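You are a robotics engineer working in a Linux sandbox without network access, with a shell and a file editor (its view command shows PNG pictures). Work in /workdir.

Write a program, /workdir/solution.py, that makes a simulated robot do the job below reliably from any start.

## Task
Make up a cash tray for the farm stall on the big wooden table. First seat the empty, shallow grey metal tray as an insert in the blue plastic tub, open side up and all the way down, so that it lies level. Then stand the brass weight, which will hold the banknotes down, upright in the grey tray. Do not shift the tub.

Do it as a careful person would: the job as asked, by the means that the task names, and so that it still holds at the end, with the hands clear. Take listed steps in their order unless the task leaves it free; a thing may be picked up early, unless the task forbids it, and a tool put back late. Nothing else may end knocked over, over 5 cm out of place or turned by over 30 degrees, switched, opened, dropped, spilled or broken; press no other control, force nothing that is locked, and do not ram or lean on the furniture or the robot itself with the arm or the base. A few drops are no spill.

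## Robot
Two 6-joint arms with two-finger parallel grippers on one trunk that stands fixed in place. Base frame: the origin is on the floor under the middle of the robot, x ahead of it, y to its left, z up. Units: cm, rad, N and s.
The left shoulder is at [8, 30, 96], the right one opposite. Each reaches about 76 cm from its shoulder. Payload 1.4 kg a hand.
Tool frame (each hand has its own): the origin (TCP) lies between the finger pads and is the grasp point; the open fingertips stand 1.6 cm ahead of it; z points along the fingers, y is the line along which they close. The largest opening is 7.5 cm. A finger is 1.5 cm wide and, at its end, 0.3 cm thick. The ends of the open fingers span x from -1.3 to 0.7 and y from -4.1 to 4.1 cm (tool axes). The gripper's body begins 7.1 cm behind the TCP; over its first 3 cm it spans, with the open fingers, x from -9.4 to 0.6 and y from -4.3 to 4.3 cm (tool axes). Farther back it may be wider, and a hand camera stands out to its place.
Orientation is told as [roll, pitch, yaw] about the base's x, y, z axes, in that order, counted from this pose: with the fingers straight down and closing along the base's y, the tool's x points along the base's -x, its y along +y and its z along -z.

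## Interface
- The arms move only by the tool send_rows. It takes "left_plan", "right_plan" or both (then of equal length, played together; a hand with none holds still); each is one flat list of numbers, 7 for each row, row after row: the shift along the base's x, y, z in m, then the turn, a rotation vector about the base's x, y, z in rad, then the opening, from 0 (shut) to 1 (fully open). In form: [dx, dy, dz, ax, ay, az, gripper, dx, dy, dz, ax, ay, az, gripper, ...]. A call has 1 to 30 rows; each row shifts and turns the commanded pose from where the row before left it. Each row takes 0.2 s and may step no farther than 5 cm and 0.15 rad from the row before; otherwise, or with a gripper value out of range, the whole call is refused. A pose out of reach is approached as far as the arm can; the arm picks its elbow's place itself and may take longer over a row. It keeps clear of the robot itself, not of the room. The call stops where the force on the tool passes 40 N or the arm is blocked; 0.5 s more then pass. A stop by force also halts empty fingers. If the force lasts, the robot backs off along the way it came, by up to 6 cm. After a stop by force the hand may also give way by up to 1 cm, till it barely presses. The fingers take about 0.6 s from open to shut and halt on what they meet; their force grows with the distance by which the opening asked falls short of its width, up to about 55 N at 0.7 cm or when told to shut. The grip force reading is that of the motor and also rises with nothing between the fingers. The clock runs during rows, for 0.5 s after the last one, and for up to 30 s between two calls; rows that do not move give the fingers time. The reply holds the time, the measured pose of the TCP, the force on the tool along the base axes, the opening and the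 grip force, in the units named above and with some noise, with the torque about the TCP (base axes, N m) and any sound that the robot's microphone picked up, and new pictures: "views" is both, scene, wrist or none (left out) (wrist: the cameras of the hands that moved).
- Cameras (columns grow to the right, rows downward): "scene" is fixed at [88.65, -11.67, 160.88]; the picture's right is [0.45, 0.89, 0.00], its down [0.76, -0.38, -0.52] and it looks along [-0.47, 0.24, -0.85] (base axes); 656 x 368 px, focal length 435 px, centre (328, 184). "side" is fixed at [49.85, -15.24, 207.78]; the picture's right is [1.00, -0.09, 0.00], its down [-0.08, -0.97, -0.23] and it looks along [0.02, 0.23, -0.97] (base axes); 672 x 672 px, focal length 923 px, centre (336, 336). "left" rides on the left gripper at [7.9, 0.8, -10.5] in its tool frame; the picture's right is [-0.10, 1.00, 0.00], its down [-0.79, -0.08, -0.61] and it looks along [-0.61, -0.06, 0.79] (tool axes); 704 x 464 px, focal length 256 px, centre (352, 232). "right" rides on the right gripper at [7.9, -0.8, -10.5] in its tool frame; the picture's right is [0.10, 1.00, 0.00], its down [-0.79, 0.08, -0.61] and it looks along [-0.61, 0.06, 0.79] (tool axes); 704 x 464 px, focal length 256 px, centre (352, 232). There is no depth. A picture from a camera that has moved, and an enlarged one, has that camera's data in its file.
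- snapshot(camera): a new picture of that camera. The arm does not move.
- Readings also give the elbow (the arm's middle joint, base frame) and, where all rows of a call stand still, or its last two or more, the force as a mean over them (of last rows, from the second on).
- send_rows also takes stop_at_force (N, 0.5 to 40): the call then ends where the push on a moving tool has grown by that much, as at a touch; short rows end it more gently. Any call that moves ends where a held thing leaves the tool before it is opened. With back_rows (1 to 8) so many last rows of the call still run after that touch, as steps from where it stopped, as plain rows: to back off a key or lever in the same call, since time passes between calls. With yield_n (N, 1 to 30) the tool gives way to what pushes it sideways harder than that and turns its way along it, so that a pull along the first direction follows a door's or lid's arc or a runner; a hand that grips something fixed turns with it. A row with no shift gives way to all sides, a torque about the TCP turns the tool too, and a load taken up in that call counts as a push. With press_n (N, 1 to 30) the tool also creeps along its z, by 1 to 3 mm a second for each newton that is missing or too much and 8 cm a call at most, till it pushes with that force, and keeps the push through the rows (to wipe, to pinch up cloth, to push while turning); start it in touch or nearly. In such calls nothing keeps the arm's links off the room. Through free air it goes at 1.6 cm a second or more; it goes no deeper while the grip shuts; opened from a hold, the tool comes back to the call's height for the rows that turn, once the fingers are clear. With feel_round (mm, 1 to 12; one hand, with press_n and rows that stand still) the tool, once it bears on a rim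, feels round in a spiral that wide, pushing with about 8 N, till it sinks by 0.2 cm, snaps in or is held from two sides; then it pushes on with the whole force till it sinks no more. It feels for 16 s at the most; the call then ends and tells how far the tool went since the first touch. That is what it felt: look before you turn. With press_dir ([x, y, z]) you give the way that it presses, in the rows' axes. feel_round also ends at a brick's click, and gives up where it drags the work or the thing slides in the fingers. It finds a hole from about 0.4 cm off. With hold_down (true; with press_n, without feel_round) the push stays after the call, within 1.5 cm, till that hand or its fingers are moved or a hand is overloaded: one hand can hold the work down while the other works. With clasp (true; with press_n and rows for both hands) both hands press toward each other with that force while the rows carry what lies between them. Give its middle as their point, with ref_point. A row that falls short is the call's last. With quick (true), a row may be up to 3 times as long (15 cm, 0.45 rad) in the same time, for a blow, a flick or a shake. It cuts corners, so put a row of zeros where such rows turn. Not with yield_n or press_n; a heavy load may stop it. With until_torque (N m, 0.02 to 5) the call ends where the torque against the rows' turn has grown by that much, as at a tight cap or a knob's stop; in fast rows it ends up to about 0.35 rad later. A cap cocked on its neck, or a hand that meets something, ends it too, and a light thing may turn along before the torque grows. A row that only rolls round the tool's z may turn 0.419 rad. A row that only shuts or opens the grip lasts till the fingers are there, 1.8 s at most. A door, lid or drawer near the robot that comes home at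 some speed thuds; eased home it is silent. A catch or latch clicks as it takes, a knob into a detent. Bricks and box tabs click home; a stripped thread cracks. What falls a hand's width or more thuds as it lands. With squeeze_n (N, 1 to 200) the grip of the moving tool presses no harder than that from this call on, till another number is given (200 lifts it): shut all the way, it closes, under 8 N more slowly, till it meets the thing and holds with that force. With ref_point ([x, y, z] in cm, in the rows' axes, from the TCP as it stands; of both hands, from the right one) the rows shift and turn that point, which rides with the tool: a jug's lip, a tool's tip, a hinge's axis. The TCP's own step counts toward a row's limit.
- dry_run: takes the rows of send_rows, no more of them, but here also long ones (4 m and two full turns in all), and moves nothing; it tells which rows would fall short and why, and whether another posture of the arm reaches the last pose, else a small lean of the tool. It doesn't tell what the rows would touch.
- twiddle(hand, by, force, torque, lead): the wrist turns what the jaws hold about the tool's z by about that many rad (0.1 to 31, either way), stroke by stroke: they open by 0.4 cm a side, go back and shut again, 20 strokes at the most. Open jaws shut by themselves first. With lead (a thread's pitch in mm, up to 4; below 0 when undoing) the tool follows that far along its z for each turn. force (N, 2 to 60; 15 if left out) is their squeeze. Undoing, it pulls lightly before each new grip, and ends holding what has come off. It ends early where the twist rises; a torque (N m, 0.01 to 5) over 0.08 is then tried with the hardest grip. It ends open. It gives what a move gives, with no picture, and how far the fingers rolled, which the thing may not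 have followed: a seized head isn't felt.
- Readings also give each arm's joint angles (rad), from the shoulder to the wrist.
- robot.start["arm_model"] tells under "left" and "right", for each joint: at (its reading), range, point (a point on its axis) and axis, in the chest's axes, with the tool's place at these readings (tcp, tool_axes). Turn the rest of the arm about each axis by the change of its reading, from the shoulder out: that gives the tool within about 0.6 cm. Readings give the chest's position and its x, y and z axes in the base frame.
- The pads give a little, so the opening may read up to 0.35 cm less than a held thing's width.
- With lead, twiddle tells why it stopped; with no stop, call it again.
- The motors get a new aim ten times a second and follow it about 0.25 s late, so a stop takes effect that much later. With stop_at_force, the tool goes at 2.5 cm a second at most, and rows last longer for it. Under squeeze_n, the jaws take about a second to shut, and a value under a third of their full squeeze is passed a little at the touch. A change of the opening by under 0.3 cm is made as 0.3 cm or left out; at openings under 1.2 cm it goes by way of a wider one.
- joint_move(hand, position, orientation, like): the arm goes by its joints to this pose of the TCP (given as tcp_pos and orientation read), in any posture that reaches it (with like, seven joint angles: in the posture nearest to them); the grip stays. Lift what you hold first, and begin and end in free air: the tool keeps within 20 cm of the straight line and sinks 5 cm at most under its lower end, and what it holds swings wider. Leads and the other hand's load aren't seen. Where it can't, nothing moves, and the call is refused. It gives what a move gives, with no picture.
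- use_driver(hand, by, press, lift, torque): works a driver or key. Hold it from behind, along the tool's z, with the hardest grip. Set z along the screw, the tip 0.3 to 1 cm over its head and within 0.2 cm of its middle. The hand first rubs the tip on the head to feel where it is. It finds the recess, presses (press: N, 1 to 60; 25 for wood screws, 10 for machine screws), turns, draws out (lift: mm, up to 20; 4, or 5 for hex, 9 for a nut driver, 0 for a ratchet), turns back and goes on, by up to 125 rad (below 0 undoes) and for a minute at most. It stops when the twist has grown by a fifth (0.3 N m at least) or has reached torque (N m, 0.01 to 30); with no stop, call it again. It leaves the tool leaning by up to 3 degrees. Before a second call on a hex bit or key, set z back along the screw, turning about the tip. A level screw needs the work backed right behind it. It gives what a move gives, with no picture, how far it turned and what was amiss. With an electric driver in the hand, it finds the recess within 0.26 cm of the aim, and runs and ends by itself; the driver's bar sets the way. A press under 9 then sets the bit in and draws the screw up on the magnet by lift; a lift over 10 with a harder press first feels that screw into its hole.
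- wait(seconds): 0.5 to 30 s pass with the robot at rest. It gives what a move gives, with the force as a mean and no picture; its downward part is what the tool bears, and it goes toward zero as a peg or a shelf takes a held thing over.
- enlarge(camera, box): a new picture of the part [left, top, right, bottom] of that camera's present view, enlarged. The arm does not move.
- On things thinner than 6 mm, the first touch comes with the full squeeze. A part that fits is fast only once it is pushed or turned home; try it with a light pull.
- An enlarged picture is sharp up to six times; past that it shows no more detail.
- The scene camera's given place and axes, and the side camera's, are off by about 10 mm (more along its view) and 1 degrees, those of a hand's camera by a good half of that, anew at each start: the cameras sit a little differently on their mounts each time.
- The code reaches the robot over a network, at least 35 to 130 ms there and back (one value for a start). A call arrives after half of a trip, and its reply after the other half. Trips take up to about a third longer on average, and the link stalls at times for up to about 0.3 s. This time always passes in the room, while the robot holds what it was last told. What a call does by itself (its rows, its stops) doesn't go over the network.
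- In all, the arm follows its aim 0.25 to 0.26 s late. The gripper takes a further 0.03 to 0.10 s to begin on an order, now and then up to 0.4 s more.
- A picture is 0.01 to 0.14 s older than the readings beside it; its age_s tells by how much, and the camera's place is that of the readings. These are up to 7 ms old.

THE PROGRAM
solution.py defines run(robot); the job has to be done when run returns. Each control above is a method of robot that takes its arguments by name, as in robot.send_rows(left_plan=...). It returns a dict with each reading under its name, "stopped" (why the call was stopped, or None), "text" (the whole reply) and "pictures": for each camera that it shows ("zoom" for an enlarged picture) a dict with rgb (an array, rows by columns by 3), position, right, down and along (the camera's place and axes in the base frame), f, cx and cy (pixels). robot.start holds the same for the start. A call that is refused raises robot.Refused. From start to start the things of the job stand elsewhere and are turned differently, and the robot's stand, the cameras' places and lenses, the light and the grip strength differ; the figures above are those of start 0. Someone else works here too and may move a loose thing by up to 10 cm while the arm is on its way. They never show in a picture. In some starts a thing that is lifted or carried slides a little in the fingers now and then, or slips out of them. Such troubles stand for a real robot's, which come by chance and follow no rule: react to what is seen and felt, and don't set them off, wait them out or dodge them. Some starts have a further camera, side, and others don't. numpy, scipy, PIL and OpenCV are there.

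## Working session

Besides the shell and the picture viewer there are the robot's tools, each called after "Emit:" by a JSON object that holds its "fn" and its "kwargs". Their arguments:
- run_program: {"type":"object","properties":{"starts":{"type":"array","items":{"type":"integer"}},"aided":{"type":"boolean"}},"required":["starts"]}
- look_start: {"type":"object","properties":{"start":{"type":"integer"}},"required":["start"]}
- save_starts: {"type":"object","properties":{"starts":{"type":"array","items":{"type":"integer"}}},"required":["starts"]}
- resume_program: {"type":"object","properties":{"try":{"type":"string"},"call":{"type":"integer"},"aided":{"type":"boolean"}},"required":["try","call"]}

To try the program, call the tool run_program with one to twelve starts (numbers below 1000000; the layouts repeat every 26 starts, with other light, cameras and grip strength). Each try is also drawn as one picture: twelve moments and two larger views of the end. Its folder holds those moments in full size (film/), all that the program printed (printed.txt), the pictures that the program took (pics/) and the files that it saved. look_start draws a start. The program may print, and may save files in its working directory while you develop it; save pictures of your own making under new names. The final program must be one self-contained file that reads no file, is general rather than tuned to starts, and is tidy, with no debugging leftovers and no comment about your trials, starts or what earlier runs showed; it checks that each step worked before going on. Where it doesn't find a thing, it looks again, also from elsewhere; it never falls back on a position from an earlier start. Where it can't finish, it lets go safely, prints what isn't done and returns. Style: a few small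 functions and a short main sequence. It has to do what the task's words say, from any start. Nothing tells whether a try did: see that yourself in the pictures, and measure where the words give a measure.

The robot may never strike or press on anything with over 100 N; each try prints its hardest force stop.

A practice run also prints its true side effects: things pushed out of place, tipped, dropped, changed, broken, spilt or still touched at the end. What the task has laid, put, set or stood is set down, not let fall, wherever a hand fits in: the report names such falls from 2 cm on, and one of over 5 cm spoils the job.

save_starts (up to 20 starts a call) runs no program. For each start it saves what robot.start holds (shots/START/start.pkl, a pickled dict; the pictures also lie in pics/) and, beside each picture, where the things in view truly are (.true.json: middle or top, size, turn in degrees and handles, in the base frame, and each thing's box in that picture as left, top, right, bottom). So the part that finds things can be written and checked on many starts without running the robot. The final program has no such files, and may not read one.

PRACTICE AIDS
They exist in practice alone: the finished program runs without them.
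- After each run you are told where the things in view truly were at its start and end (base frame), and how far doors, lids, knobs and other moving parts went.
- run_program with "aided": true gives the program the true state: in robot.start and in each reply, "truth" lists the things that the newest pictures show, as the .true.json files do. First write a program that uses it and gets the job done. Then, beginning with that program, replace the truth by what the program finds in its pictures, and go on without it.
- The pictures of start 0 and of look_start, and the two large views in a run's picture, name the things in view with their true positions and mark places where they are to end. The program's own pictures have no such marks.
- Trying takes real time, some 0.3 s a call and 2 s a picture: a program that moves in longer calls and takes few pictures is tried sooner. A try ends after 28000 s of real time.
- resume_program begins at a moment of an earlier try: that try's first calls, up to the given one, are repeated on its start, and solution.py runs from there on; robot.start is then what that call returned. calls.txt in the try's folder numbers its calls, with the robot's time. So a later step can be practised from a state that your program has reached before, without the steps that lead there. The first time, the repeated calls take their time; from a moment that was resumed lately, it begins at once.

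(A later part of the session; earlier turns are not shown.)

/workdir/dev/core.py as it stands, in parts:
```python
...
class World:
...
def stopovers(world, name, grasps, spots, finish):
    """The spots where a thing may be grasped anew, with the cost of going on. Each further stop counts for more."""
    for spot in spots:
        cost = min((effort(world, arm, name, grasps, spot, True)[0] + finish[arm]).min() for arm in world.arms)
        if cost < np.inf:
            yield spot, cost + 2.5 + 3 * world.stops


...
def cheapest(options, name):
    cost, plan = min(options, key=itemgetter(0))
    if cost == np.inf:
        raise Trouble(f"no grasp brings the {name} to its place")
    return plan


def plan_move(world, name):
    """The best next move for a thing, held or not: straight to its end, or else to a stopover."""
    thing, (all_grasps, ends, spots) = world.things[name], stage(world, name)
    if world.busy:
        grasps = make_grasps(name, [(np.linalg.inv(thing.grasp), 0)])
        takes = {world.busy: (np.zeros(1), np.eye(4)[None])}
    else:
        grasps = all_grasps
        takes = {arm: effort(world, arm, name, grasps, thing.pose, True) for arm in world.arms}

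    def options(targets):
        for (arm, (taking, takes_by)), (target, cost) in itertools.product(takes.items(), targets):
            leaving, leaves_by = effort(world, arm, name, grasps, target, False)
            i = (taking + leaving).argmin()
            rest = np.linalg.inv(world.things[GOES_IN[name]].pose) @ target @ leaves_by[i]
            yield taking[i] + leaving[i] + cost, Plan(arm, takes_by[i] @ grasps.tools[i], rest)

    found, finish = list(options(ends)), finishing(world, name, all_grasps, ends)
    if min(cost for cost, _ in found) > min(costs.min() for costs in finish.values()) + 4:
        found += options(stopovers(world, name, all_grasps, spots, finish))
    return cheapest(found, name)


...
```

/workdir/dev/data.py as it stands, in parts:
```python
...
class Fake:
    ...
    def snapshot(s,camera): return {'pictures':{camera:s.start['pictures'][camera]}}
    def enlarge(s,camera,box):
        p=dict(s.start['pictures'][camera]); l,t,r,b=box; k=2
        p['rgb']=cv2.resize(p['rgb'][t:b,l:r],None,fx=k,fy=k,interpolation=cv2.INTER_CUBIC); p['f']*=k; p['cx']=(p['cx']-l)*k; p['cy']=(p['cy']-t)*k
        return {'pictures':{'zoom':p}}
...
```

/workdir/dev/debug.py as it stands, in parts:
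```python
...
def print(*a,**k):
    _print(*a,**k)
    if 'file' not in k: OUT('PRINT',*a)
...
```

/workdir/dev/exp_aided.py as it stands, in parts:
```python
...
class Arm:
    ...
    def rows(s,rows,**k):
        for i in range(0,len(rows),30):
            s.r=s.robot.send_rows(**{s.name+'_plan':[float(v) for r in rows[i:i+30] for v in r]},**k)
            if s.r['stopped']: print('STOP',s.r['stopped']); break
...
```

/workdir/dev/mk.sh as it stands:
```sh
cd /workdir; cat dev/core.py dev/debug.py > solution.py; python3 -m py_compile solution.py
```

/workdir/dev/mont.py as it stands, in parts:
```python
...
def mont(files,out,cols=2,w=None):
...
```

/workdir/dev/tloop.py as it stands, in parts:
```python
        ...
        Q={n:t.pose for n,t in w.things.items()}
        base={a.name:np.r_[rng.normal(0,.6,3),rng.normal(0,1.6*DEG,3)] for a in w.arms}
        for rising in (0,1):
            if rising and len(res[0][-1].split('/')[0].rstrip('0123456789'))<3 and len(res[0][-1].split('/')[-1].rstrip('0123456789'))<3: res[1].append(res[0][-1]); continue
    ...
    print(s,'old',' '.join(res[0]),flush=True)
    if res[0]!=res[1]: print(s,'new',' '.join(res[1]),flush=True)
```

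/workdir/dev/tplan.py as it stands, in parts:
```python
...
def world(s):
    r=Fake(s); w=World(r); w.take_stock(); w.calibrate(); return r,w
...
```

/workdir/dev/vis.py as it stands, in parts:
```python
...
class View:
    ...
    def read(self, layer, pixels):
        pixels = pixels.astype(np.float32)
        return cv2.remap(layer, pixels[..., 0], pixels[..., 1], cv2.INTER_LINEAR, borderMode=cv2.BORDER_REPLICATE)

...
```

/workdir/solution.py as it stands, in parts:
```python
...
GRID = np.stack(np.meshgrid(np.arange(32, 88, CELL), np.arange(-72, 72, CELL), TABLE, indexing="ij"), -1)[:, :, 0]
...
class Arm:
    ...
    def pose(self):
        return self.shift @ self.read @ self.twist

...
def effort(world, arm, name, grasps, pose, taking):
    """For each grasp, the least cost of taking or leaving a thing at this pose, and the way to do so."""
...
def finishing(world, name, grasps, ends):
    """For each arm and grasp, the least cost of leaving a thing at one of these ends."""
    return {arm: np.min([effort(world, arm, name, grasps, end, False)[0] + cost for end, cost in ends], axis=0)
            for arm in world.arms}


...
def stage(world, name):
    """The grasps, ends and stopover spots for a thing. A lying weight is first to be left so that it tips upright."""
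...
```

```bash
cd /workdir && cat > dev/t13.py <<'EOF'
from tplan import *
r,w=world(int(sys.argv[1])); name='tray'
G,ends,spots=stage(w,name); fin=finishing(w,name,G,ends)
print({n:(t.pose[:2,3].round(1).tolist(),round(np.degrees(np.arctan2(t.pose[1,0],t.pose[0,0])))) for n,t in w.things.items()})
S=np.array([s[:2,3] for s in spots]); print(len(spots),np.unique(S[:,0]),np.unique(S[:,1]))
edge=GRID[:,0,0][(w.bare[:,110:180].mean(1)>0.8).argmax()]; print('edge',edge)
def gd(i):
    T=G.tools[i]; return f"{T[:2,3].round(1)} lean {np.degrees(np.arccos(-T[2,2])):.0f} dir {T[:2,2].round(1)}"
for a in w.arms:
    print(a.name)
    for i in np.argsort(fin[a])[:14]:
        if np.isfinite(fin[a][i]): print('  ',gd(i),round(fin[a][i],1))
L,R=w.arms; take=effort(w,L,name,G,w.things[name].pose,True)[0]; rows=[]
for s in spots:
    lv=effort(w,L,name,G,s,False)[0]; c=(effort(w,R,name,G,s,True)[0]+fin[R]).min()
    if c<np.inf: rows.append((c,lv.min(),(take+lv).min(),s[:2,3].tolist(),round(np.degrees(np.arctan2(s[1,0],s[0,0])))))
print(len(rows))
for x in sorted(rows,key=lambda x:x[0]+min(x[1],99))[:12]: print(x)
cv2.imwrite('m.png',cv2.resize(w.bare*200,None,fx=3,fy=3,interpolation=0))
EOF
python3 dev/t13.py 13; grep -n "^GRID" solution.py
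```

```text
{'tub': ([60.2, 0.9], 149), 'tray': ([56.7, 25.8], 82), 'weight': ([55.7, -27.5], 0)}
265 [56. 58. 60. 62. 64.] [-39. -36. -21. -18.  18.  21.  24.  27.  30.  33.  36.  39.]
edge 49.5
left
   [7.4 0. ] lean 5 dir [0.  0.1] 10.3
   [7.4 0. ] lean 10 dir [0.  0.2] 10.4
   [7.4 0. ] lean 10 dir [ 0.  -0.2] 10.4
   [7.4 0. ] lean 5 dir [ 0.  -0.1] 10.5
   [7.4 0. ] lean 15 dir [ 0.  -0.3] 10.6
   [7.4 0. ] lean 15 dir [0.  0.3] 10.8
   [7.4 0. ] lean 20 dir [ 0.  -0.3] 10.9
   [7.3 2.5] lean 10 dir [ 0.  -0.2] 11.1
   [7.3 2.5] lean 5 dir [ 0.  -0.1] 11.1
   [ 7.3 -2.5] lean 5 dir [0.  0.1] 11.1
   [ 7.3 -2.5] lean 0 dir [-0. -0.] 11.1
   [7.4 0. ] lean 25 dir [ 0.  -0.4] 11.2
   [ 7.3 -2.5] lean 10 dir [0.  0.2] 11.3
   [7.3 2.5] lean 0 dir [-0.  0.] 11.3
right
   [7.4 0. ] lean 40 dir [ 0.  -0.6] 1.5
   [7.4 0. ] lean 45 dir [ 0.  -0.7] 2.0
   [7.3 2.5] lean 35 dir [ 0.  -0.6] 2.5
   [7.4 0. ] lean 35 dir [ 0.  -0.6] 3.2
   [7.3 2.5] lean 30 dir [ 0.  -0.5] 3.7
   [7.4 0. ] lean 50 dir [ 0.  -0.8] 4.7
   [7.3 2.5] lean 40 dir [ 0.  -0.6] 5.7
   [7.3 2.5] lean 45 dir [ 0.  -0.7] 6.4
   [7.4 0. ] lean 30 dir [ 0.  -0.5] 9.7
   [7.3 2.5] lean 25 dir [ 0.  -0.4] 9.9
   [7.3 2.5] lean 50 dir [ 0.  -0.8] 13.7
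   [ 7.3 -2.5] lean 50 dir [0.  0.8] 16.6
34
(np.float64(1.9048902395078717), np.float64(6.083555842029408), np.float64(18.94542616117645), [60.0, -18.0], 160)
(np.float64(1.8714907897410553), np.float64(inf), np.float64(inf), [60.0, -18.0], 140)
(np.float64(1.9372812096502525), np.float64(inf), np.float64(inf), [64.0, -21.0], 140)
(np.float64(1.9451257942177347), np.float64(inf), np.float64(inf), [64.0, -21.0], 120)
(np.float64(1.9457035945955863), np.float64(inf), np.float64(inf), [58.0, -39.0], 160)
(np.float64(1.9606041469211228), np.float64(inf), np.float64(inf), [62.0, -18.0], 160)
(np.float64(1.9930321468302936), np.float64(inf), np.float64(inf), [62.0, -39.0], 140)
(np.float64(1.9961180910675227), np.float64(inf), np.float64(inf), [64.0, -39.0], 140)
(np.float64(2.000193443921188), np.float64(inf), np.float64(inf), [64.0, -39.0], 120)
(np.float64(2.0133899945748124), np.float64(inf), np.float64(inf), [62.0, -39.0], 120)
(np.float64(2.0682952842407), np.float64(inf), np.float64(inf), [64.0, -39.0], 80)
(np.float64(2.2129059962125925), np.float64(inf), np.float64(inf), [64.0, -39.0], 100)
252:GRID = np.stack(np.meshgrid(np.arange(32, 88, CELL), np.arange(-72, 72, CELL), TABLE, indexing="ij"), -1)[:, :, 0]
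```

```bash
cd /workdir && sed -i 's/rng.normal(0,1.6\*DEG,3)/rng.normal(0,2.2*DEG,3)/; s/for rising in (0,1):/for rising in (1,):/; /if rising and len(res/d; /print(s,.old./d; s/    if res\[0\]!=res\[1\]: print/    print/' dev/tloop.py && (OMP_NUM_THREADS=1 python3 dev/tloop.py 0 30 13 > /tmp/l0.txt 2>&1 &  OMP_NUM_THREADS=1 python3 dev/tloop.py 1 30 13 > /tmp/l1.txt 2>&1; wait); cat /tmp/l0.txt /tmp/l1.txt
```

```text
13 new D6/D0 D10/D0 cD8/D0 D7/D0 D11/D0 D10/D0 D8/D0 D10/D0 D10/D0 D11/D0 D12/D0 D11/D0 D10/D0 sD9/D0 D11/D0 sD8/D0 D8/D-0 sD5/D0 D10/D0 D11/D0 D11/D0 sD5/D0 D10/D0 D12/D0 D11/D0 sD12/D1 D10/D0 D3/D0 D8/D0 D11/D0
13 new D11/D0 D10/D0 D10/D0 sD7/D0 N/- D5/D0 D8/D0 cD10/D0 D5/D0 sD5/D0 D6/D0 D6/D1 D6/D1 sD5/D0 D7/D-0 D12/D0 D11/D0 D9/D1 D10/D0 sD10/D0 D10/D0 sD5/D0 D11/D1 D7/D0 D11/D0 D11/D0 D7/D0 sD8/D1 D9/D0 sD5/D-0
```

```bash
cd /workdir && python3 - <<'EOF'
s=open('dev/core.py').read()
def rep(a,b):
    global s
    assert s.count(a)==1,a
    s=s.replace(a,b)
rep('''        found += options(stopovers(world, name, all_grasps, spots, finish))
    return cheapest(found, name)
''','''        ends = list(stopovers(world, name, all_grasps, spots, finish))
        found += options(ends)
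    if ends and min(cost for cost, _ in found) == np.inf:  # it takes two stopovers
        found += options(stopovers(world, name, all_grasps, spots, finishing(world, name, all_grasps, ends)))
    return cheapest(found, name)
''')
open('dev/core.py','w').write(s)
EOF
time (OMP_NUM_THREADS=1 python3 dev/tloop.py 1 5 13 > /tmp/l0.txt 2>&1 &  OMP_NUM_THREADS=1 python3 dev/tloop.py 1 12 16 > /tmp/l1.txt 2>&1; wait); cat /tmp/l0.txt /tmp/l1.txt
```

```text
13 new D11/D0 D10/D0 D10/D0 sD7/D0 D13/D0
16 new sD3/D-0 D4/D0 sD5/D0 sD5/D0 sD7/D0 sD8/D1 sD8/D0 sD1/D0 sD6/D0 ssD3/D0 sD3/D-0 ssD2/D0
real	1m35.937s
user	2m1.549s
sys	0m0.126s
```

```bash
cd /workdir && sed -i 's/cost + 2.5 + 3 \* world.stops$/cost + 2.5 + world.stops ** 2/' dev/core.py && diff dev/final_029.py dev/core.py; awk 'length>120' dev/core.py; time (OMP_NUM_THREADS=1 timeout 540 python3 dev/tloop.py 0 6 > /tmp/l0.txt 2>&1 &  OMP_NUM_THREADS=1 timeout 540 python3 dev/tloop.py 1 6 > /tmp/l1.txt 2>&1; wait); sort -n -s /tmp/l0.txt /tmp/l1.txt
```

```text
604a605
>         self.stops = 0  # how often the thing in work has been set down
898c899
<     """The spots where a thing may be grasped anew, with the cost of going on from there."""
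---
>     """The spots where a thing may be grasped anew, with the cost of going on. Each further stop counts for more."""
902c903
<             yield spot, cost + 2.5
---
>             yield spot, cost + 2.5 + world.stops ** 2
944c945,948
<         found += options(stopovers(world, name, all_grasps, spots, finish))
---
>         ends = list(stopovers(world, name, all_grasps, spots, finish))
>         found += options(ends)
>     if ends and min(cost for cost, _ in found) == np.inf:  # it takes two stopovers
>         found += options(stopovers(world, name, all_grasps, spots, finishing(world, name, all_grasps, ends)))
1046a1051
>     world.stops = 0
1056c1061
<             mishap, owed = None, 0
---
>             mishap, owed, world.stops = None, 0, world.stops + 1
0 new D0/sD-0 D2/D2 D1/sD-0 sD1/sD-0 D0/sD-0 D0/sD-0
1 new D0/D-0 D1/D-0 D0/D-0 D0/D-0 D0/D-0 D0/D-0
2 new D0/D0 sD1/D0 sD3/D-0 D3/D-0 D3/D-0 sD1/D0
3 new sD1/D-0 sD1/D0 sD0/D0 sD1/D0 sD2/D0 sD1/D0
4 new D1/sD0 D1/sD0 D2/sD0 D1/sD0 D0/sD-0 D1/sD0
5 new D1/D0 D1/D0 D1/D0 D0/D0 D0/D0 D0/D0
6 new D1/D-0 D0/D0 D0/D-0 D1/D-0 D0/D-0 D0/D-0
7 new D1/D-0 D2/D-0 D2/D0 D1/D-0 D1/D0 D7/D-0
8 new D2/D-0 D1/D-0 D1/D-0 D0/D-0 D2/D-0 D1/D-0
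9 new D0/D0 D0/D0 D1/D0 D0/D0 D0/D-0 D0/D0
10 new D0/D0 D0/D0 D0/D1 D2/D0 D0/D0 D1/D0
11 new sD0/D-0 sD1/D0 D6/D-0 D0/D-0 D4/D-0 D0/D-0
12 new sD1/D0 sD0/D-0 sD0/D0 sD1/D-0 sD1/D0 sD0/D0
13 new D11/D0 D10/D0 D10/D0 sD7/D0 D13/D0 D5/D0
14 new D3/D1 D0/D1 D1/D1 D0/D1 D1/D4 D0/D1
15 new D2/D-0 D2/D-0 sD0/D-0 sD1/D-0 D1/D0 sD0/D-0
16 new ssD3/D0 sD5/D0 ssD2/D0 sD7/D0 sD7/D0 ssD2/D0
17 new sD1/D0 sD1/D0 sD1/D0 sD1/D0 sD1/D0 D5/D0
18 new D1/D0 D2/D-0 D1/D-0 D3/D0 D2/D-0 D1/D0
19 new sD1/D-0 sD1/D-0 sD0/D-0 sD0/D-0 sD1/D-0 sD1/D-0
20 new sD1/D0 D1/D0 sD0/D-0 D1/D0 D2/D0 D3/D0
21 new D2/D1 sD0/D1 D1/D2 cD1/D2 sD1/D2 sD0/D0
22 new D0/D-0 D0/D-0 D1/D-0 D0/D-0 D0/D-0 D1/D-0
23 new D0/D1 D0/D1 D0/D0 D0/D0 D0/D0 D0/D1
24 new D1/D-0 D1/D-0 D0/D-0 D0/D-0 D1/D-0 D0/D-0
25 new D1/D0 sD0/D0 D0/D-0 D0/D0 D1/D-0 D0/D-0
real	5m12.144s
user	9m47.536s
sys	0m0.519s
```

```bash
cd /workdir && diff dev/final_029.py dev/core.py; cp dev/core.py solution.py && python3 -m py_compile solution.py && md5sum solution.py && wc -l solution.py && ls runs | sed 's/.*start//' | sort -n | uniq | tr '\n' ' '
```

```text
604a605
>         self.stops = 0  # how often the thing in work has been set down
898c899
<     """The spots where a thing may be grasped anew, with the cost of going on from there."""
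---
>     """The spots where a thing may be grasped anew, with the cost of going on. Each further stop counts for more."""
902c903
<             yield spot, cost + 2.5
---
>             yield spot, cost + 2.5 + world.stops ** 2
944c945,948
<         found += options(stopovers(world, name, all_grasps, spots, finish))
---
>         ends = list(stopovers(world, name, all_grasps, spots, finish))
>         found += options(ends)
>     if ends and min(cost for cost, _ in found) == np.inf:  # it takes two stopovers
>         found += options(stopovers(world, name, all_grasps, spots, finishing(world, name, all_grasps, ends)))
1046a1051
>     world.stops = 0
1056c1061
<             mishap, owed = None, 0
---
>             mishap, owed, world.stops = None, 0, world.stops + 1
09f9519ca5cde3e05f0f342bc9093c86  solution.py
1110 solution.py
0 1 2 3 4 5 6 7 8 9 10 11 12 13 14 15 16 17 18 19 20 21 22 23 24 25 26 27 28 29 30 31 32 33 34 35 36 37 38 39 40 41 42 43 44 45 46 47 48 49 51 52 53 54 55 56 57 58 59 60 61 62 63 64 78 79 80 81 82 83 84 85 86 87 88 89 90 104 105 106 107 108 109 110 111 112 113 114 115 116 130 131 132 133 134 135 136 137 138 139 140 141 142 156 157 158 159 160 161 162 163 164 
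```

Emit:
{"fn": "run_program", "kwargs": {"starts": [65,66,67,68,69,70,71,72,73,74,75,91]}}

```text
start 65: the program ran to its end; ended at 184 s after 183 calls; force stops 0; side effects: none; picture: runs/034_start65/film.png
truly, at the start (base frame, cm): nut catch tray middle [57.4, 26.3, 81.0], turned 172.0 degrees; blue tray top [61.0, 1.1, 80.4], turned -31.0 degrees; 500 gram weight middle [56.4, -27.2, 83.0], turned -99.0 degrees; plastic tub middle [61.0, 1.1, 82.7], turned -31.0 degrees
truly, at the end (base frame, cm): nut catch tray middle [61.7, 0.7, 81.4], turned 60.0 degrees; blue tray top [61.0, 1.1, 80.4], turned -31.0 degrees; 500 gram weight middle [60.5, 1.5, 83.8], turned -103.0 degrees
the tray is in the tub
the weight is in the tray

start 66: the program ran to its end; ended at 193 s after 197 calls; force stops 0; side effects: none; picture: runs/034_start66/film.png
truly, at the start (base frame, cm): nut catch tray middle [55.5, 34.6, 81.0], turned 121.0 degrees; blue tray top [58.8, 10.4, 80.4], turned 84.0 degrees; 500 gram weight middle [62.4, -28.3, 83.0], turned -88.0 degrees; plastic tub middle [58.8, 10.4, 82.7], turned 84.0 degrees
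truly, at the end (base frame, cm): nut catch tray middle [58.8, 11.0, 81.4], turned 174.0 degrees; blue tray top [58.8, 10.4, 80.4], turned 84.0 degrees; 500 gram weight middle [58.7, 8.1, 83.8], turned -45.0 degrees
the tray is in the tub
the weight slipped out of the fingers; looking again
the weight is in the tray

start 67: the program ran to its end; ended at 343 s after 340 calls; force stops 0; side effects: none; picture: runs/034_start67/film.png
truly, at the start (base frame, cm): nut catch tray middle [57.0, 21.1, 81.0], turned -134.0 degrees; blue tray top [55.2, -10.5, 80.4], turned -137.0 degrees; 500 gram weight middle [59.4, -35.1, 83.0], turned -166.0 degrees; plastic tub middle [55.2, -10.5, 82.7], turned -137.0 degrees
truly, at the end (base frame, cm): nut catch tray middle [55.7, -10.5, 81.4], turned 134.0 degrees; blue tray top [55.0, -10.9, 80.4], turned -137.0 degrees; 500 gram weight middle [55.7, -10.3, 83.8], turned -159.0 degrees
the tray is not where it was; looking again
the tray slipped out of the fingers; looking again
the tray is in the tub
the weight is in the tray

start 68: the program ran to its end; ended at 299 s after 310 calls; force stops 0; side effects: none; picture: runs/034_start68/film.png
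truly, at the start (base frame, cm): nut catch tray middle [66.6, 41.4, 81.0], turned 102.0 degrees; blue tray top [64.2, -3.2, 80.4], turned 109.0 degrees; 500 gram weight middle [60.9, -28.8, 83.0], turned -13.0 degrees; plastic tub middle [64.2, -3.2, 82.7], turned 109.0 degrees
truly, at the end (base frame, cm): nut catch tray middle [64.0, -2.3, 81.4], turned 19.0 degrees; blue tray top [64.3, -3.1, 80.4], turned 109.0 degrees; 500 gram weight middle [64.2, -2.5, 83.8], turned -23.0 degrees
the tray is in the tub
the weight is in the tray

start 69: the program ran to its end; ended at 346 s after 358 calls; force stops 0; side effects: none; picture: runs/034_start69/film.png
truly, at the start (base frame, cm): nut catch tray middle [68.6, 41.8, 81.0], turned 169.0 degrees; blue tray top [59.8, 0.2, 80.4], turned -89.0 degrees; 500 gram weight middle [56.1, -33.6, 83.0], turned -79.0 degrees; plastic tub middle [59.8, 0.2, 82.7], turned -89.0 degrees
truly, at the end (base frame, cm): nut catch tray middle [59.7, -0.1, 81.4], turned -178.0 degrees; blue tray top [59.7, 0.4, 80.4], turned -89.0 degrees; 500 gram weight middle [59.6, 0.1, 83.8], turned -72.0 degrees
the tray does not come in line with its place; looking again
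the tray is in the tub
the weight is in the tray

start 70: the program ran to its end; ended at 172 s after 173 calls; force stops 0; side effects: none; picture: runs/034_start70/film.png
truly, at the start (base frame, cm): nut catch tray middle [56.6, 25.7, 81.0], turned -98.0 degrees; blue tray top [57.6, 2.8, 80.4], turned 140.0 degrees; 500 gram weight middle [55.4, -33.7, 83.0], turned -139.0 degrees; plastic tub middle [57.6, 2.8, 82.7], turned 140.0 degrees
truly, at the end (base frame, cm): nut catch tray middle [58.5, 2.4, 81.4], turned -130.0 degrees; blue tray top [57.6, 2.9, 80.4], turned 140.0 degrees; 500 gram weight middle [58.8, 2.6, 83.8], turned -132.0 degrees
the tray is in the tub
the weight is in the tray

start 71: the program ran to its end; ended at 229 s after 231 calls; force stops 0; side effects: none; picture: runs/034_start71/film.png
truly, at the start (base frame, cm): nut catch tray middle [55.3, 14.6, 81.0], turned 2.0 degrees; blue tray top [56.3, -6.9, 80.4], turned 154.0 degrees; 500 gram weight middle [50.7, -36.0, 83.0], turned -26.0 degrees; plastic tub middle [56.3, -6.9, 82.7], turned 154.0 degrees
truly, at the end (base frame, cm): nut catch tray middle [57.1, -7.1, 81.4], turned 65.0 degrees; blue tray top [56.3, -6.9, 80.4], turned 154.0 degrees; 500 gram weight middle [56.9, -7.4, 83.8], turned -23.0 degrees
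the tray is in the tub
the weight is in the tray

start 72: the program ran to its end; ended at 284 s after 283 calls; force stops 0; side effects: none; picture: runs/034_start72/film.png
truly, at the start (base frame, cm): nut catch tray middle [66.7, 37.6, 81.0], turned 25.0 degrees; blue tray top [56.2, -1.8, 80.4], turned -179.0 degrees; 500 gram weight middle [61.8, -29.5, 83.0], turned -39.0 degrees; plastic tub middle [56.2, -1.8, 82.7], turned -179.0 degrees
truly, at the end (base frame, cm): nut catch tray middle [56.9, -2.1, 81.4], turned -90.0 degrees; blue tray top [56.2, -1.8, 80.4], turned -179.0 degrees; 500 gram weight middle [56.1, -2.2, 83.8], turned -39.0 degrees
the tray slipped out of the fingers; looking again
the tray is in the tub
the weight is in the tray

start 73: the program ran to its end; ended at 478 s after 463 calls; force stops 0; side effects: none; picture: runs/034_start73/film.png
truly, at the start (base frame, cm): nut catch tray middle [61.8, 41.7, 81.0], turned -99.0 degrees; blue tray top [58.1, 10.9, 80.4], turned 169.0 degrees; 500 gram weight middle [60.5, -30.3, 83.0], turned -154.0 degrees; plastic tub middle [58.1, 10.9, 82.7], turned 169.0 degrees
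truly, at the end (base frame, cm): nut catch tray middle [58.6, 10.8, 81.4], turned -101.0 degrees; blue tray top [58.1, 10.9, 80.4], turned 169.0 degrees; 500 gram weight middle [58.6, 11.0, 83.8], turned -110.0 degrees
the tray is in the tub
the weight slipped out of the fingers; looking again
stopped in row 1 (right hand): the arm was blocked; the commanded pose is now the measured one; looking again
the weight slipped out of the fingers; looking again
stopped in row 1 (right hand): the arm was blocked; the commanded pose is now the measured one; looking again
the weight is in the tray

start 74: the program ran to its end; ended at 153 s after 163 calls; force stops 0; side effects: none; picture: runs/034_start74/film.png
truly, at the start (base frame, cm): nut catch tray middle [63.3, 46.4, 81.0], turned -172.0 degrees; blue tray top [57.7, 23.1, 80.4], turned -96.0 degrees; 500 gram weight middle [60.2, -5.9, 83.0], turned -168.0 degrees; empty jar middle [83.0, -27.0, 85.7], turned 90.0 degrees; sauce bottle middle [82.0, -43.0, 91.1], turned 90.0 degrees
truly, at the end (base frame, cm): nut catch tray middle [58.0, 23.5, 81.4], turned 174.0 degrees; blue tray top [57.7, 23.1, 80.4], turned -96.0 degrees; 500 gram weight middle [58.1, 23.5, 83.8], turned -146.0 degrees
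the tray is in the tub
the weight is in the tray

start 75: the program ran to its end; ended at 170 s after 163 calls; force stops 0; side effects: none; picture: runs/034_start75/film.png
truly, at the start (base frame, cm): nut catch tray middle [56.3, 43.5, 81.0], turned 74.0 degrees; blue tray top [56.2, 6.4, 80.4], turned -83.0 degrees; 500 gram weight middle [56.8, -22.2, 83.0], turned -73.0 degrees; plastic tub middle [56.2, 6.4, 82.7], turned -83.0 degrees
truly, at the end (base frame, cm): nut catch tray middle [56.3, 5.4, 81.4], turned 6.0 degrees; blue tray top [56.2, 6.4, 80.4], turned -83.0 degrees; 500 gram weight middle [56.1, 5.1, 83.8], turned -48.0 degrees
the tray is in the tub
the weight is in the tray

start 91: the program ran to its end; ended at 262 s after 250 calls; force stops 0; side effects: none; picture: runs/034_start91/film.png
truly, at the start (base frame, cm): nut catch tray middle [57.4, 26.3, 81.0], turned 172.0 degrees; blue tray top [61.0, 1.1, 80.4], turned -31.0 degrees; 500 gram weight middle [56.4, -27.2, 83.0], turned -99.0 degrees; plastic tub middle [61.0, 1.1, 82.7], turned -31.0 degrees
truly, at the end (base frame, cm): nut catch tray middle [61.5, 1.0, 81.4], turned 60.0 degrees; blue tray top [61.0, 1.1, 80.4], turned -31.0 degrees; 500 gram weight middle [60.0, 1.6, 83.8], turned -107.0 degrees
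the tray is not where it was; looking again
the tray is in the tub
the weight is in the tray
```

View /workdir/runs/034_start73/film.png

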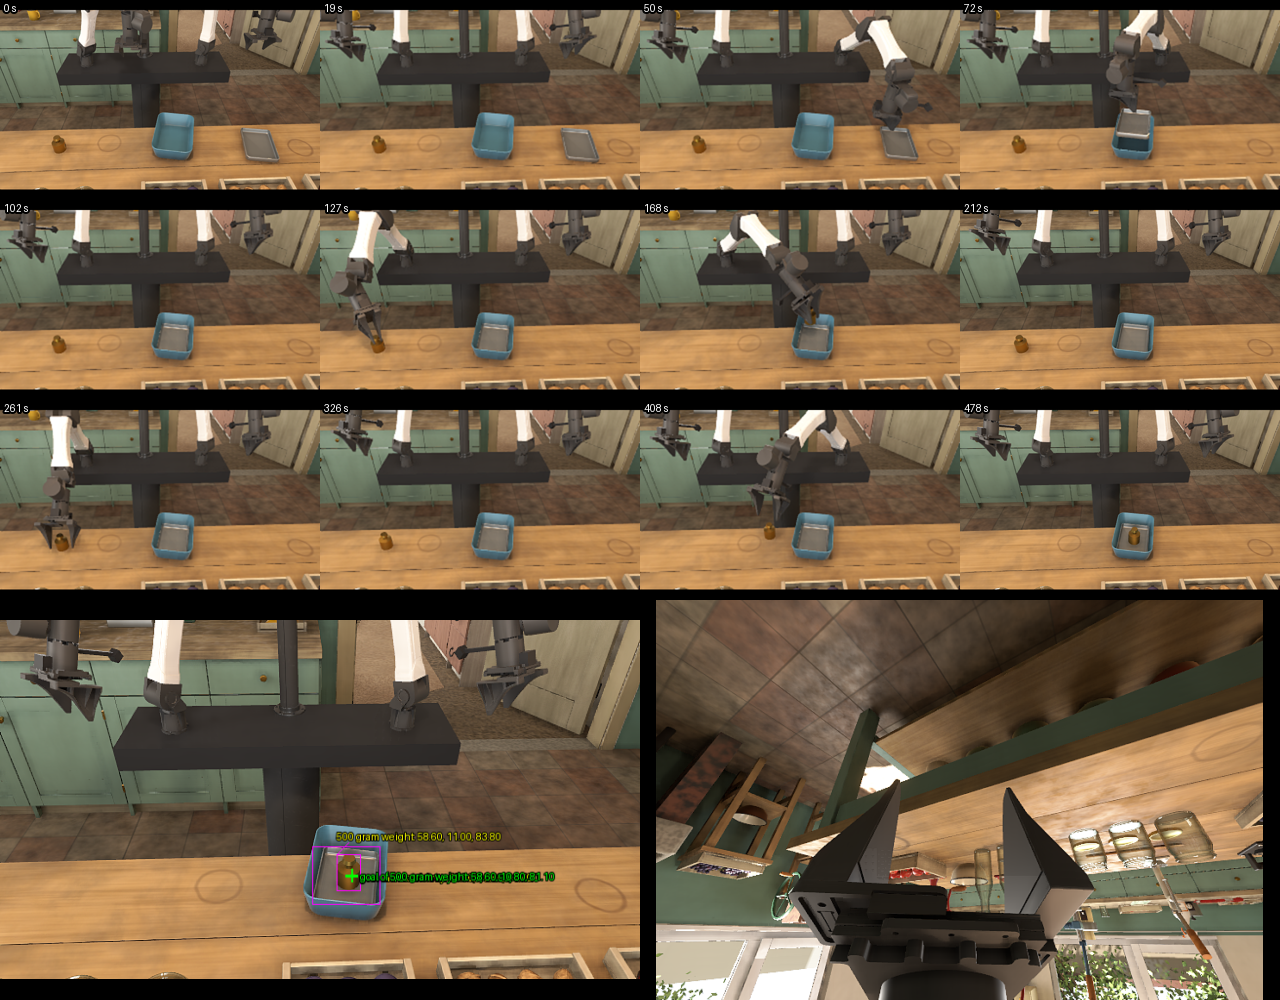

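```bash
cd /workdir && cat dev/mont.py; grep -n -i "block\|stop" runs/034_start73/calls.txt runs/027_start21/calls.txt; sed -n 90,463p runs/034_start73/calls.txt | awk '{printf "%s:%s:%s ", $1,$2,substr($4,1,3)}'; ls runs/034_start73/film
```

```text
import sys
from PIL import Image
def mont(files,out,cols=2,w=None):
    ims=[Image.open(f).convert('RGB') if isinstance(f,str) else (f if isinstance(f,Image.Image) else Image.fromarray(f)) for f in files]
    if w: ims=[i.resize((w,int(i.height*w/i.width)),Image.LANCZOS) for i in ims]
    W=max(i.width for i in ims); rows=[ims[i:i+cols] for i in range(0,len(ims),cols)]
    M=Image.new('RGB',(W*cols,sum(max(i.height for i in r) for r in rows))); y=0
    for r in rows:
        for k,i in enumerate(r): M.paste(i,(k*W,y))
        y+=max(i.height for i in r)
    M.save(out)
if __name__=='__main__':
    mont(sys.argv[4:],sys.argv[1],int(sys.argv[2]),int(sys.argv[3]) or None)
90:90.3:sen 91:91.3:sen 92:92.3:sen 93:94.5:sen 94:94.6:enl 95:94.7:enl 96:94.8:sna 97:101.5:sen 98:102.4:sen 99:105.6:sen 100:106.4:sen 101:107.2:sen 102:107.3:enl 103:107.4:enl 104:107.6:sna 105:109.4:sen 106:109.5:enl 107:109.6:enl 108:109.7:sna 109:112.0:sen 110:112.8:sen 111:113.6:sen 112:113.7:enl 113:113.8:enl 114:113.9:sna 115:115.3:sen 116:116.1:sen 117:117.5:sen 118:118.5:sen 119:119.4:sen 120:120.2:sen 121:121.0:sen 122:121.8:sen 123:123.4:sen 124:124.7:sen 125:125.7:sen 126:126.7:sen 127:128.6:sen 128:131.8:sen 129:132.6:sen 130:132.7:sna 131:132.8:sna 132:133.9:enl 133:134.0:enl 134:138.5:sen 135:139.3:sen 136:139.4:enl 137:139.5:enl 138:139.6:sna 139:141.3:sen 140:142.1:sen 141:142.9:sen 142:143.0:enl 143:143.2:enl 144:143.3:sna 145:145.5:sen 146:146.3:sen 147:146.4:enl 148:146.6:enl 149:146.7:sna 150:148.0:sen 151:149.4:sen 152:150.4:sen 153:151.2:sen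 154:152.0:sen 155:152.8:sen 156:153.7:sen 157:154.5:sen 158:155.9:sen 159:157.0:sen 160:157.8:sen 161:157.9:enl 162:158.0:enl 163:158.2:sna 164:160.4:sen 165:161.3:sen 166:162.2:sen 167:162.3:enl 168:162.4:enl 169:162.5:sna 170:168.1:sen 171:168.9:sen 172:169.0:enl 173:169.2:enl 174:169.3:sna 175:173.0:sen 176:173.8:sen 177:174.6:sen 178:174.7:enl 179:175.0:enl 180:175.2:sna 181:178.7:sen 182:179.5:sen 183:179.6:enl 184:179.7:enl 185:179.9:sna 186:183.7:sen 187:185.0:sen 188:186.4:sen 189:187.2:sen 190:188.0:sen 191:194.2:sen 192:195.1:sen 193:195.9:sen 194:199.3:sen 195:200.2:sen 196:201.0:sen 197:202.2:sen 198:203.6:sen 199:204.6:sen 200:205.4:sen 201:207.5:sen 202:210.7:sen 203:211.5:sen 204:211.6:sna 205:211.7:sna 206:212.8:enl 207:213.0:enl 208:217.4:sen 209:218.4:sen 210:219.2:sen 211:219.3:enl 212:219.4:enl 213:219.6:sna 214:221.4:sen 215:222.3:sen 216:222.4:enl 217:222.5:enl 218:222.6:sna 219:224.7:sen 220:225.5:sen 221:226.3:sen 222:226.4:enl 223:226.5:enl 224:226.9:sna 225:228.1:sen 226:228.9:sen 227:230.3:sen 228:231.3:sen 229:232.2:sen 230:233.0:sen 231:233.8:sen 232:234.6:sen 233:235.4:sen 234:237.3:sen 235:238.6:sen 236:239.6:sen 237:240.6:sen 238:242.4:sen 239:245.6:sen 240:246.4:sen 241:246.5:sna 242:246.7:sna 243:247.9:enl 244:248.0:enl 245:252.5:sen 246:253.3:sen 247:254.1:sen 248:254.2:enl 249:254.3:enl 250:254.5:sna 251:256.4:sen 252:256.6:enl 253:256.7:enl 254:256.8:sna 255:258.9:sen 256:259.0:enl 257:259.1:enl 258:259.3:sna 259:260.6:sen 260:261.4:sen 261:263.1:sen 262:264.1:sen 263:264.9:sen 264:265.7:sen 265:266.7:sen 266:267.7:sen 267:268.8:sen 268:270.0:sen 269:270.8:sen 270:270.9:enl 271:271.1:enl 272:271.2:sna 273:273.2:sen 274:274.2:sen 275:275.1:sen 276:275.2:enl 277:275.3:enl 278:275.4:sna 279:280.8:sen 280:281.6:sen 281:282.4:sen 282:282.6:enl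 283:282.7:enl 284:282.8:sna 285:286.4:sen 286:287.2:sen 287:288.0:sen 288:288.1:enl 289:288.2:enl 290:288.4:sna 291:292.2:sen 292:293.0:sen 293:293.8:sen 294:293.9:enl 295:294.0:enl 296:294.1:sna 297:297.7:sen 298:298.7:sen 299:300.1:sen 300:301.5:sen 301:302.6:sen 302:303.4:sen 303:309.4:sen 304:310.2:sen 305:311.0:sen 306:314.4:sen 307:315.2:sen 308:316.0:sen 309:317.3:sen 310:318.5:sen 311:319.6:sen 312:320.4:sen 313:322.4:sen 314:323.2:sen 315:326.5:sen 316:327.3:sen 317:327.4:sna 318:327.5:sna 319:328.6:enl 320:328.7:enl 321:334.5:sen 322:335.3:sen 323:336.1:sen 324:336.3:enl 325:336.4:enl 326:336.5:sna 327:338.4:sen 328:339.2:sen 329:339.3:enl 330:339.4:enl 331:339.6:sna 332:341.6:sen 333:341.7:enl 334:341.9:enl 335:342.0:sna 336:343.3:sen 337:344.1:sen 338:344.9:sen 339:346.1:sen 340:347.1:sen 341:347.9:sen 342:349.1:sen 343:350.1:sen 344:350.9:sen 345:351.7:sen 346:352.9:sen 347:353.7:sen 348:354.6:sen 349:354.7:enl 350:354.8:enl 351:355.0:sna 352:357.0:sen 353:357.8:sen 354:357.9:enl 355:358.1:enl 356:358.2:sna 357:362.5:sen 358:363.3:sen 359:363.4:enl 360:363.5:enl 361:363.6:sna 362:366.6:sen 363:367.4:sen 364:368.2:sen 365:368.4:enl 366:368.5:enl 367:368.6:sna 368:371.5:sen 369:372.3:sen 370:372.4:enl 371:372.5:enl 372:372.7:sna 373:376.0:sen 374:377.0:sen 375:377.1:enl 376:377.2:enl 377:377.4:sna 378:380.4:sen 379:381.2:sen 380:382.0:sen 381:382.1:enl 382:382.2:enl 383:382.4:sna 384:385.6:sen 385:386.4:sen 386:387.2:sen 387:388.8:sen 388:390.0:sen 389:391.0:sen 390:392.0:sen 391:393.9:sen 392:393.9:enl 393:394.1:enl 394:394.2:sna 395:397.4:sen 396:402.0:sen 397:402.8:sen 398:408.5:sen 399:409.3:sen 400:410.1:sen 401:410.2:enl 402:410.4:enl 403:410.5:sna 404:413.9:sen 405:414.7:sen 406:414.8:enl 407:415.0:enl 408:415.1:sna 409:418.7:sen 410:419.5:sen 411:419.6:enl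 412:419.7:enl 413:419.9:sna 414:423.2:sen 415:424.3:sen 416:425.1:sen 417:425.9:sen 418:426.7:sen 419:427.5:sen 420:428.3:sen 421:429.7:sen 422:430.5:sen 423:430.6:enl 424:430.8:enl 425:430.9:sna 426:434.4:sen 427:435.2:sen 428:436.1:sen 429:436.2:enl 430:436.3:enl 431:436.4:sna 432:441.0:sen 433:441.8:sen 434:441.9:enl 435:442.1:enl 436:442.2:sna 437:445.9:sen 438:446.9:sen 439:447.7:sen 440:447.8:enl 441:448.0:enl 442:448.1:sna 443:452.0:sen 444:452.9:sen 445:453.0:enl 446:453.1:enl 447:453.3:sna 448:457.0:sen 449:457.1:enl 450:457.2:enl 451:457.4:sna 452:460.6:sen 453:462.4:sen 454:464.5:sen 455:465.5:sen 456:466.5:sen 457:468.5:sen 458:468.6:enl 459:468.7:enl 460:468.9:sna 461:472.4:sen 462:476.8:sen 463:477.7:sen 00_0s.png
01_19s.png
02_50s.png
03_72s.png
04_102s.png
05_127s.png
06_168s.png
07_212s.png
08_261s.png
09_326s.png
10_408s.png
11_478s.png
```

```bash
cd /workdir && cp solution.py dev/final_034.py && python3 dev/mont.py m.png 3 520 runs/034_start73/pics/{183_zoom,184_zoom,185_right,294_zoom,295_zoom,296_right}.png && cat > solution.py <<'EOF'
def run(robot):
    print(robot.start["text"])
    r = robot.wait(seconds=1)
    print(r["text"])
    for c in ("scene", "side", "right", "left"):
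        robot.snapshot(camera=c)
    robot.enlarge(camera="scene", box=[250, 130, 450, 320])
EOF
```

```text
Traceback (most recent call last):
  File "/workdir/dev/mont.py", line 13, in <module>
    mont(sys.argv[4:],sys.argv[1],int(sys.argv[2]),int(sys.argv[3]) or None)
    ~~~~^^^^^^^^^^^^^^^^^^^^^^^^^^^^^^^^^^^^^^^^^^^^^^^^^^^^^^^^^^^^^^^^^^^^
  File "/workdir/dev/mont.py", line 4, in mont
    ims=[Image.open(f).convert('RGB') if isinstance(f,str) else (f if isinstance(f,Image.Image) else Image.fromarray(f)) for f in files]
         ~~~~~~~~~~^^^
FileNotFoundError: [Errno 2] No such file or directory: 'runs/034_start73/pics/183_zoom.png'
```

View /workdir/m.png

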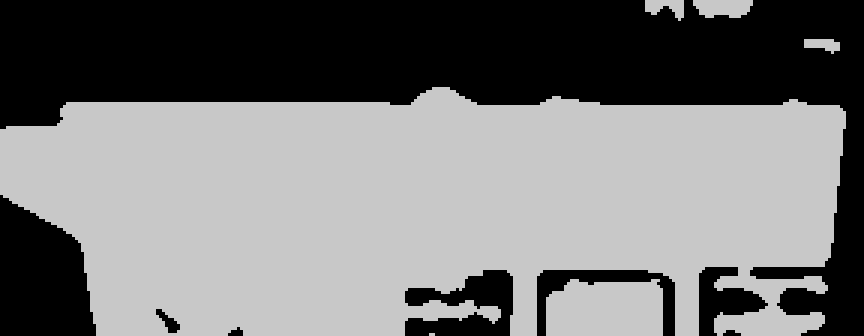

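Emit:
{"fn": "resume_program", "kwargs": {"try": "034_start73", "call": 187, "aided": true}}

```text
start 73: the program crashed; ended at 185 s after 0 calls; force stops 0; side effects: weight is still touched; weight does not stay where it was left; picture: runs/035_start73/film.png
truly, at the start (base frame, cm): nut catch tray middle [61.8, 41.7, 81.0], turned -99.0 degrees; blue tray top [58.1, 10.9, 80.4], turned 169.0 degrees; 500 gram weight middle [60.5, -30.3, 83.0], turned -154.0 degrees; plastic tub middle [58.1, 10.9, 82.7], turned 169.0 degrees
truly, at the end (base frame, cm): nut catch tray middle [58.6, 10.8, 81.4], turned -101.0 degrees; blue tray top [58.1, 10.9, 80.4], turned 169.0 degrees; 500 gram weight middle [54.3, 10.3, 86.2], turned -105.0 degrees; plastic tub middle [58.1, 10.9, 82.7], turned 169.0 degrees; plum middle [81.5, 9.0, 82.2], turned -110.0 degrees; plum middle [81.4, 14.6, 82.3], turned -115.0 degrees; plum middle [81.5, 3.5, 82.2], turned 127.0 degrees; walnut middle [81.3, 27.0, 82.1], turned 110.0 degrees; plum middle [87.1, 9.0, 82.3], turned -97.0 degrees; plum tray middle [87.0, 9.0, 81.7], turned 90.0 degrees; plum middle [87.2, 14.5, 82.2], turned 68.0 degrees; plum middle [86.8, 3.4, 82.2], turned 82.0 degrees; walnut middle [81.5, 31.5, 82.0], turned 57.0 degrees; walnut middle [86.6, 27.1, 82.2], turned 68.0 degrees; walnut middle [81.3, 36.2, 82.1], turned -108.0 degrees; walnut tray middle [84.0, 34.0, 81.7], turned 90.0 degrees
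Traceback (most recent call last):
  File "solution.py", line 1097, in run
    world, to_do = World(robot), dict(GOES_IN)
                   ~~~~~^^^^^^^
  File "solution.py", line 606, in __init__
    self.arms = [Arm(robot, "left"), Arm(robot, "right")]
                 ~~~^^^^^^^^^^^^^^^
  File "solution.py", line 447, in __init__
    self.mount = self.given_mount = np.linalg.inv(self.read) @ camera_pose(robot.start["pictures"][name])
                                                                           ~~~~~~~~~~~~~~~~~~~~~~~^^^^^^
KeyError: 'left'
```

```bash
cd /workdir && cp dev/final_034.py solution.py && md5sum solution.py; ls runs | tail -2
```

```text
09f9519ca5cde3e05f0f342bc9093c86  solution.py
034_start91
035_start73
```

```bash
cd /workdir && ls runs/034_start73/pics | grep png | sed -n 75,100p | tr '\n' ' '; ls runs/034_start73/pics | grep -c png; cat > solution.py <<'EOF'
def run(robot):
    print(robot.start["text"])
    r = robot.wait(seconds=1)
    print(r["text"])
    for c in ("scene", "side", "right"):
        robot.snapshot(camera=c)
    robot.enlarge(camera="scene", box=[250, 130, 450, 320])
EOF
cat solution.py
```

```text
190_zoom.png 191_zoom.png 192_right.png 196_zoom.png 197_zoom.png 198_right.png 202_zoom.png 203_zoom.png 204_right.png 208_zoom.png 209_zoom.png 210_right.png 231_scene.png 232_side.png 233_zoom.png 234_zoom.png 238_zoom.png 239_zoom.png 240_right.png 243_zoom.png 244_zoom.png 245_right.png 250_zoom.png 251_zoom.png 252_right.png 270_scene.png 194
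def run(robot):
    print(robot.start["text"])
    r = robot.wait(seconds=1)
    print(r["text"])
    for c in ("scene", "side", "right"):
        robot.snapshot(camera=c)
    robot.enlarge(camera="scene", box=[250, 130, 450, 320])
```

Emit:
{"fn": "resume_program", "kwargs": {"try": "034_start73", "call": 187, "aided": true}}

```text
start 73: the program ran to its end; ended at 187 s after 5 calls; force stops 0; side effects: weight is still touched; picture: runs/036_start73/film.png
truly, at the start (base frame, cm): nut catch tray middle [61.8, 41.7, 81.0], turned -99.0 degrees; blue tray top [58.1, 10.9, 80.4], turned 169.0 degrees; 500 gram weight middle [60.5, -30.3, 83.0], turned -154.0 degrees; plastic tub middle [58.1, 10.9, 82.7], turned 169.0 degrees
truly, at the end (base frame, cm): nut catch tray middle [58.6, 10.8, 81.4], turned -101.0 degrees; blue tray top [58.1, 10.9, 80.4], turned 169.0 degrees; 500 gram weight middle [54.2, 10.2, 85.8], turned -105.0 degrees; plastic tub middle [58.1, 10.9, 82.7], turned 169.0 degrees; plum middle [81.5, 9.0, 82.2], turned -110.0 degrees; plum middle [81.4, 14.6, 82.3], turned -115.0 degrees; plum middle [81.5, 3.5, 82.2], turned 127.0 degrees; walnut middle [81.3, 27.0, 82.1], turned 110.0 degrees; plum middle [87.1, 9.0, 82.3], turned -97.0 degrees; plum tray middle [87.0, 9.0, 81.7], turned 90.0 degrees; plum middle [87.2, 14.5, 82.2], turned 68.0 degrees; plum middle [86.8, 3.4, 82.2], turned 82.0 degrees; walnut middle [81.5, 31.5, 82.0], turned 57.0 degrees; walnut middle [86.6, 27.1, 82.2], turned 68.0 degrees; walnut middle [81.3, 36.2, 82.1], turned -108.0 degrees; walnut tray middle [84.0, 34.0, 81.7], turned 90.0 degrees
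clock: 185.0
left_tcp_pos: [23.44, 46.69, 99.67]
left_orientation: [0.012, -0.319, 0.559]
left_force: [0.7, 0.0, 0.5]
left_wrist_torque: [0.0, 0.02, -0.06]
left_opening: 0.88
left_finger_force: 0.1
left_joint angles: [-0.764, -0.243, 0.0, 1.965, 1.103, 1.518, -0.195]
left_elbow: [2.9, 27.01, 121.61]
right_tcp_pos: [54.81, 12.06, 87.36]
right_orientation: [-0.028, -0.852, 0.848]
right_force: [0.5, -0.2, -3.2]
right_wrist_torque: [0.18, -0.14, 0.03]
right_opening: 4.1
right_finger_force: 48.9
right_joint angles: [0.696, 1.011, 0.0, 0.941, 0.342, 1.484, -0.101]
right_elbow: [24.7, -14.39, 109.98]
right joints allow a turn about the tool's z of: [2.094, -1.92]
chest position: [0.01, -0.02, 96.0]
chest axes: [[1.0, 0.0, -0.0001], [0.0, 1.0, 0.0], [0.0001, 0.0, 1.0]]
stops so far: 1
stopped in row 1 (right hand): the arm was blocked; the commanded pose is now the measured one
clock: 186.6
left_tcp_pos: [23.44, 46.69, 99.67]
left_orientation: [0.012, -0.319, 0.559]
left_force: [1.0, 0.3, 0.5]
left_mean force: [0.19, 0.27, -0.06]
left_wrist_torque: [-0.03, 0.01, 0.0]
left_opening: 0.88
left_finger_force: 0.1
left_joint angles: [-0.764, -0.243, 0.0, 1.965, 1.103, 1.518, -0.195]
left_elbow: [2.9, 27.01, 121.61]
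right_tcp_pos: [54.8, 12.06, 87.33]
right_orientation: [-0.028, -0.85, 0.848]
right_force: [0.7, 1.3, -2.9]
right_mean force: [1.28, 1.24, -2.89]
right_wrist_torque: [0.02, -0.04, 0.01]
right_opening: 4.1
right_finger_force: 48.8
right_joint angles: [0.696, 1.011, 0.0, 0.941, 0.344, 1.484, -0.101]
right_elbow: [24.7, -14.39, 109.98]
chest position: [0.01, -0.02, 96.0]
chest axes: [[1.0, 0.0, -0.0001], [0.0, 1.0, 0.0], [0.0001, 0.0, 1.0]]
stops so far: 1
```

```bash
cd /workdir && cp dev/final_034.py solution.py && md5sum solution.py; d=runs/$(ls runs | tail -1); echo $d; ls $d/pics
```

```text
09f9519ca5cde3e05f0f342bc9093c86  solution.py
runs/036_start73
217_scene.json
217_scene.png
218_side.json
218_side.png
219_right.json
219_right.png
220_zoom.json
220_zoom.png
```

```bash
cd /workdir && python3 - <<'EOF'
import sys; sys.path.insert(0,'dev')
from mont import mont
from PIL import Image
p='runs/036_start73/pics/'
s=Image.open(p+'218_side.png'); print(s.size)
mont([p+'217_scene.png',p+'220_zoom.png',p+'219_right.png',p+'218_side.png'],'m2.png',2,700)
EOF
```

```text
(672, 672)
```

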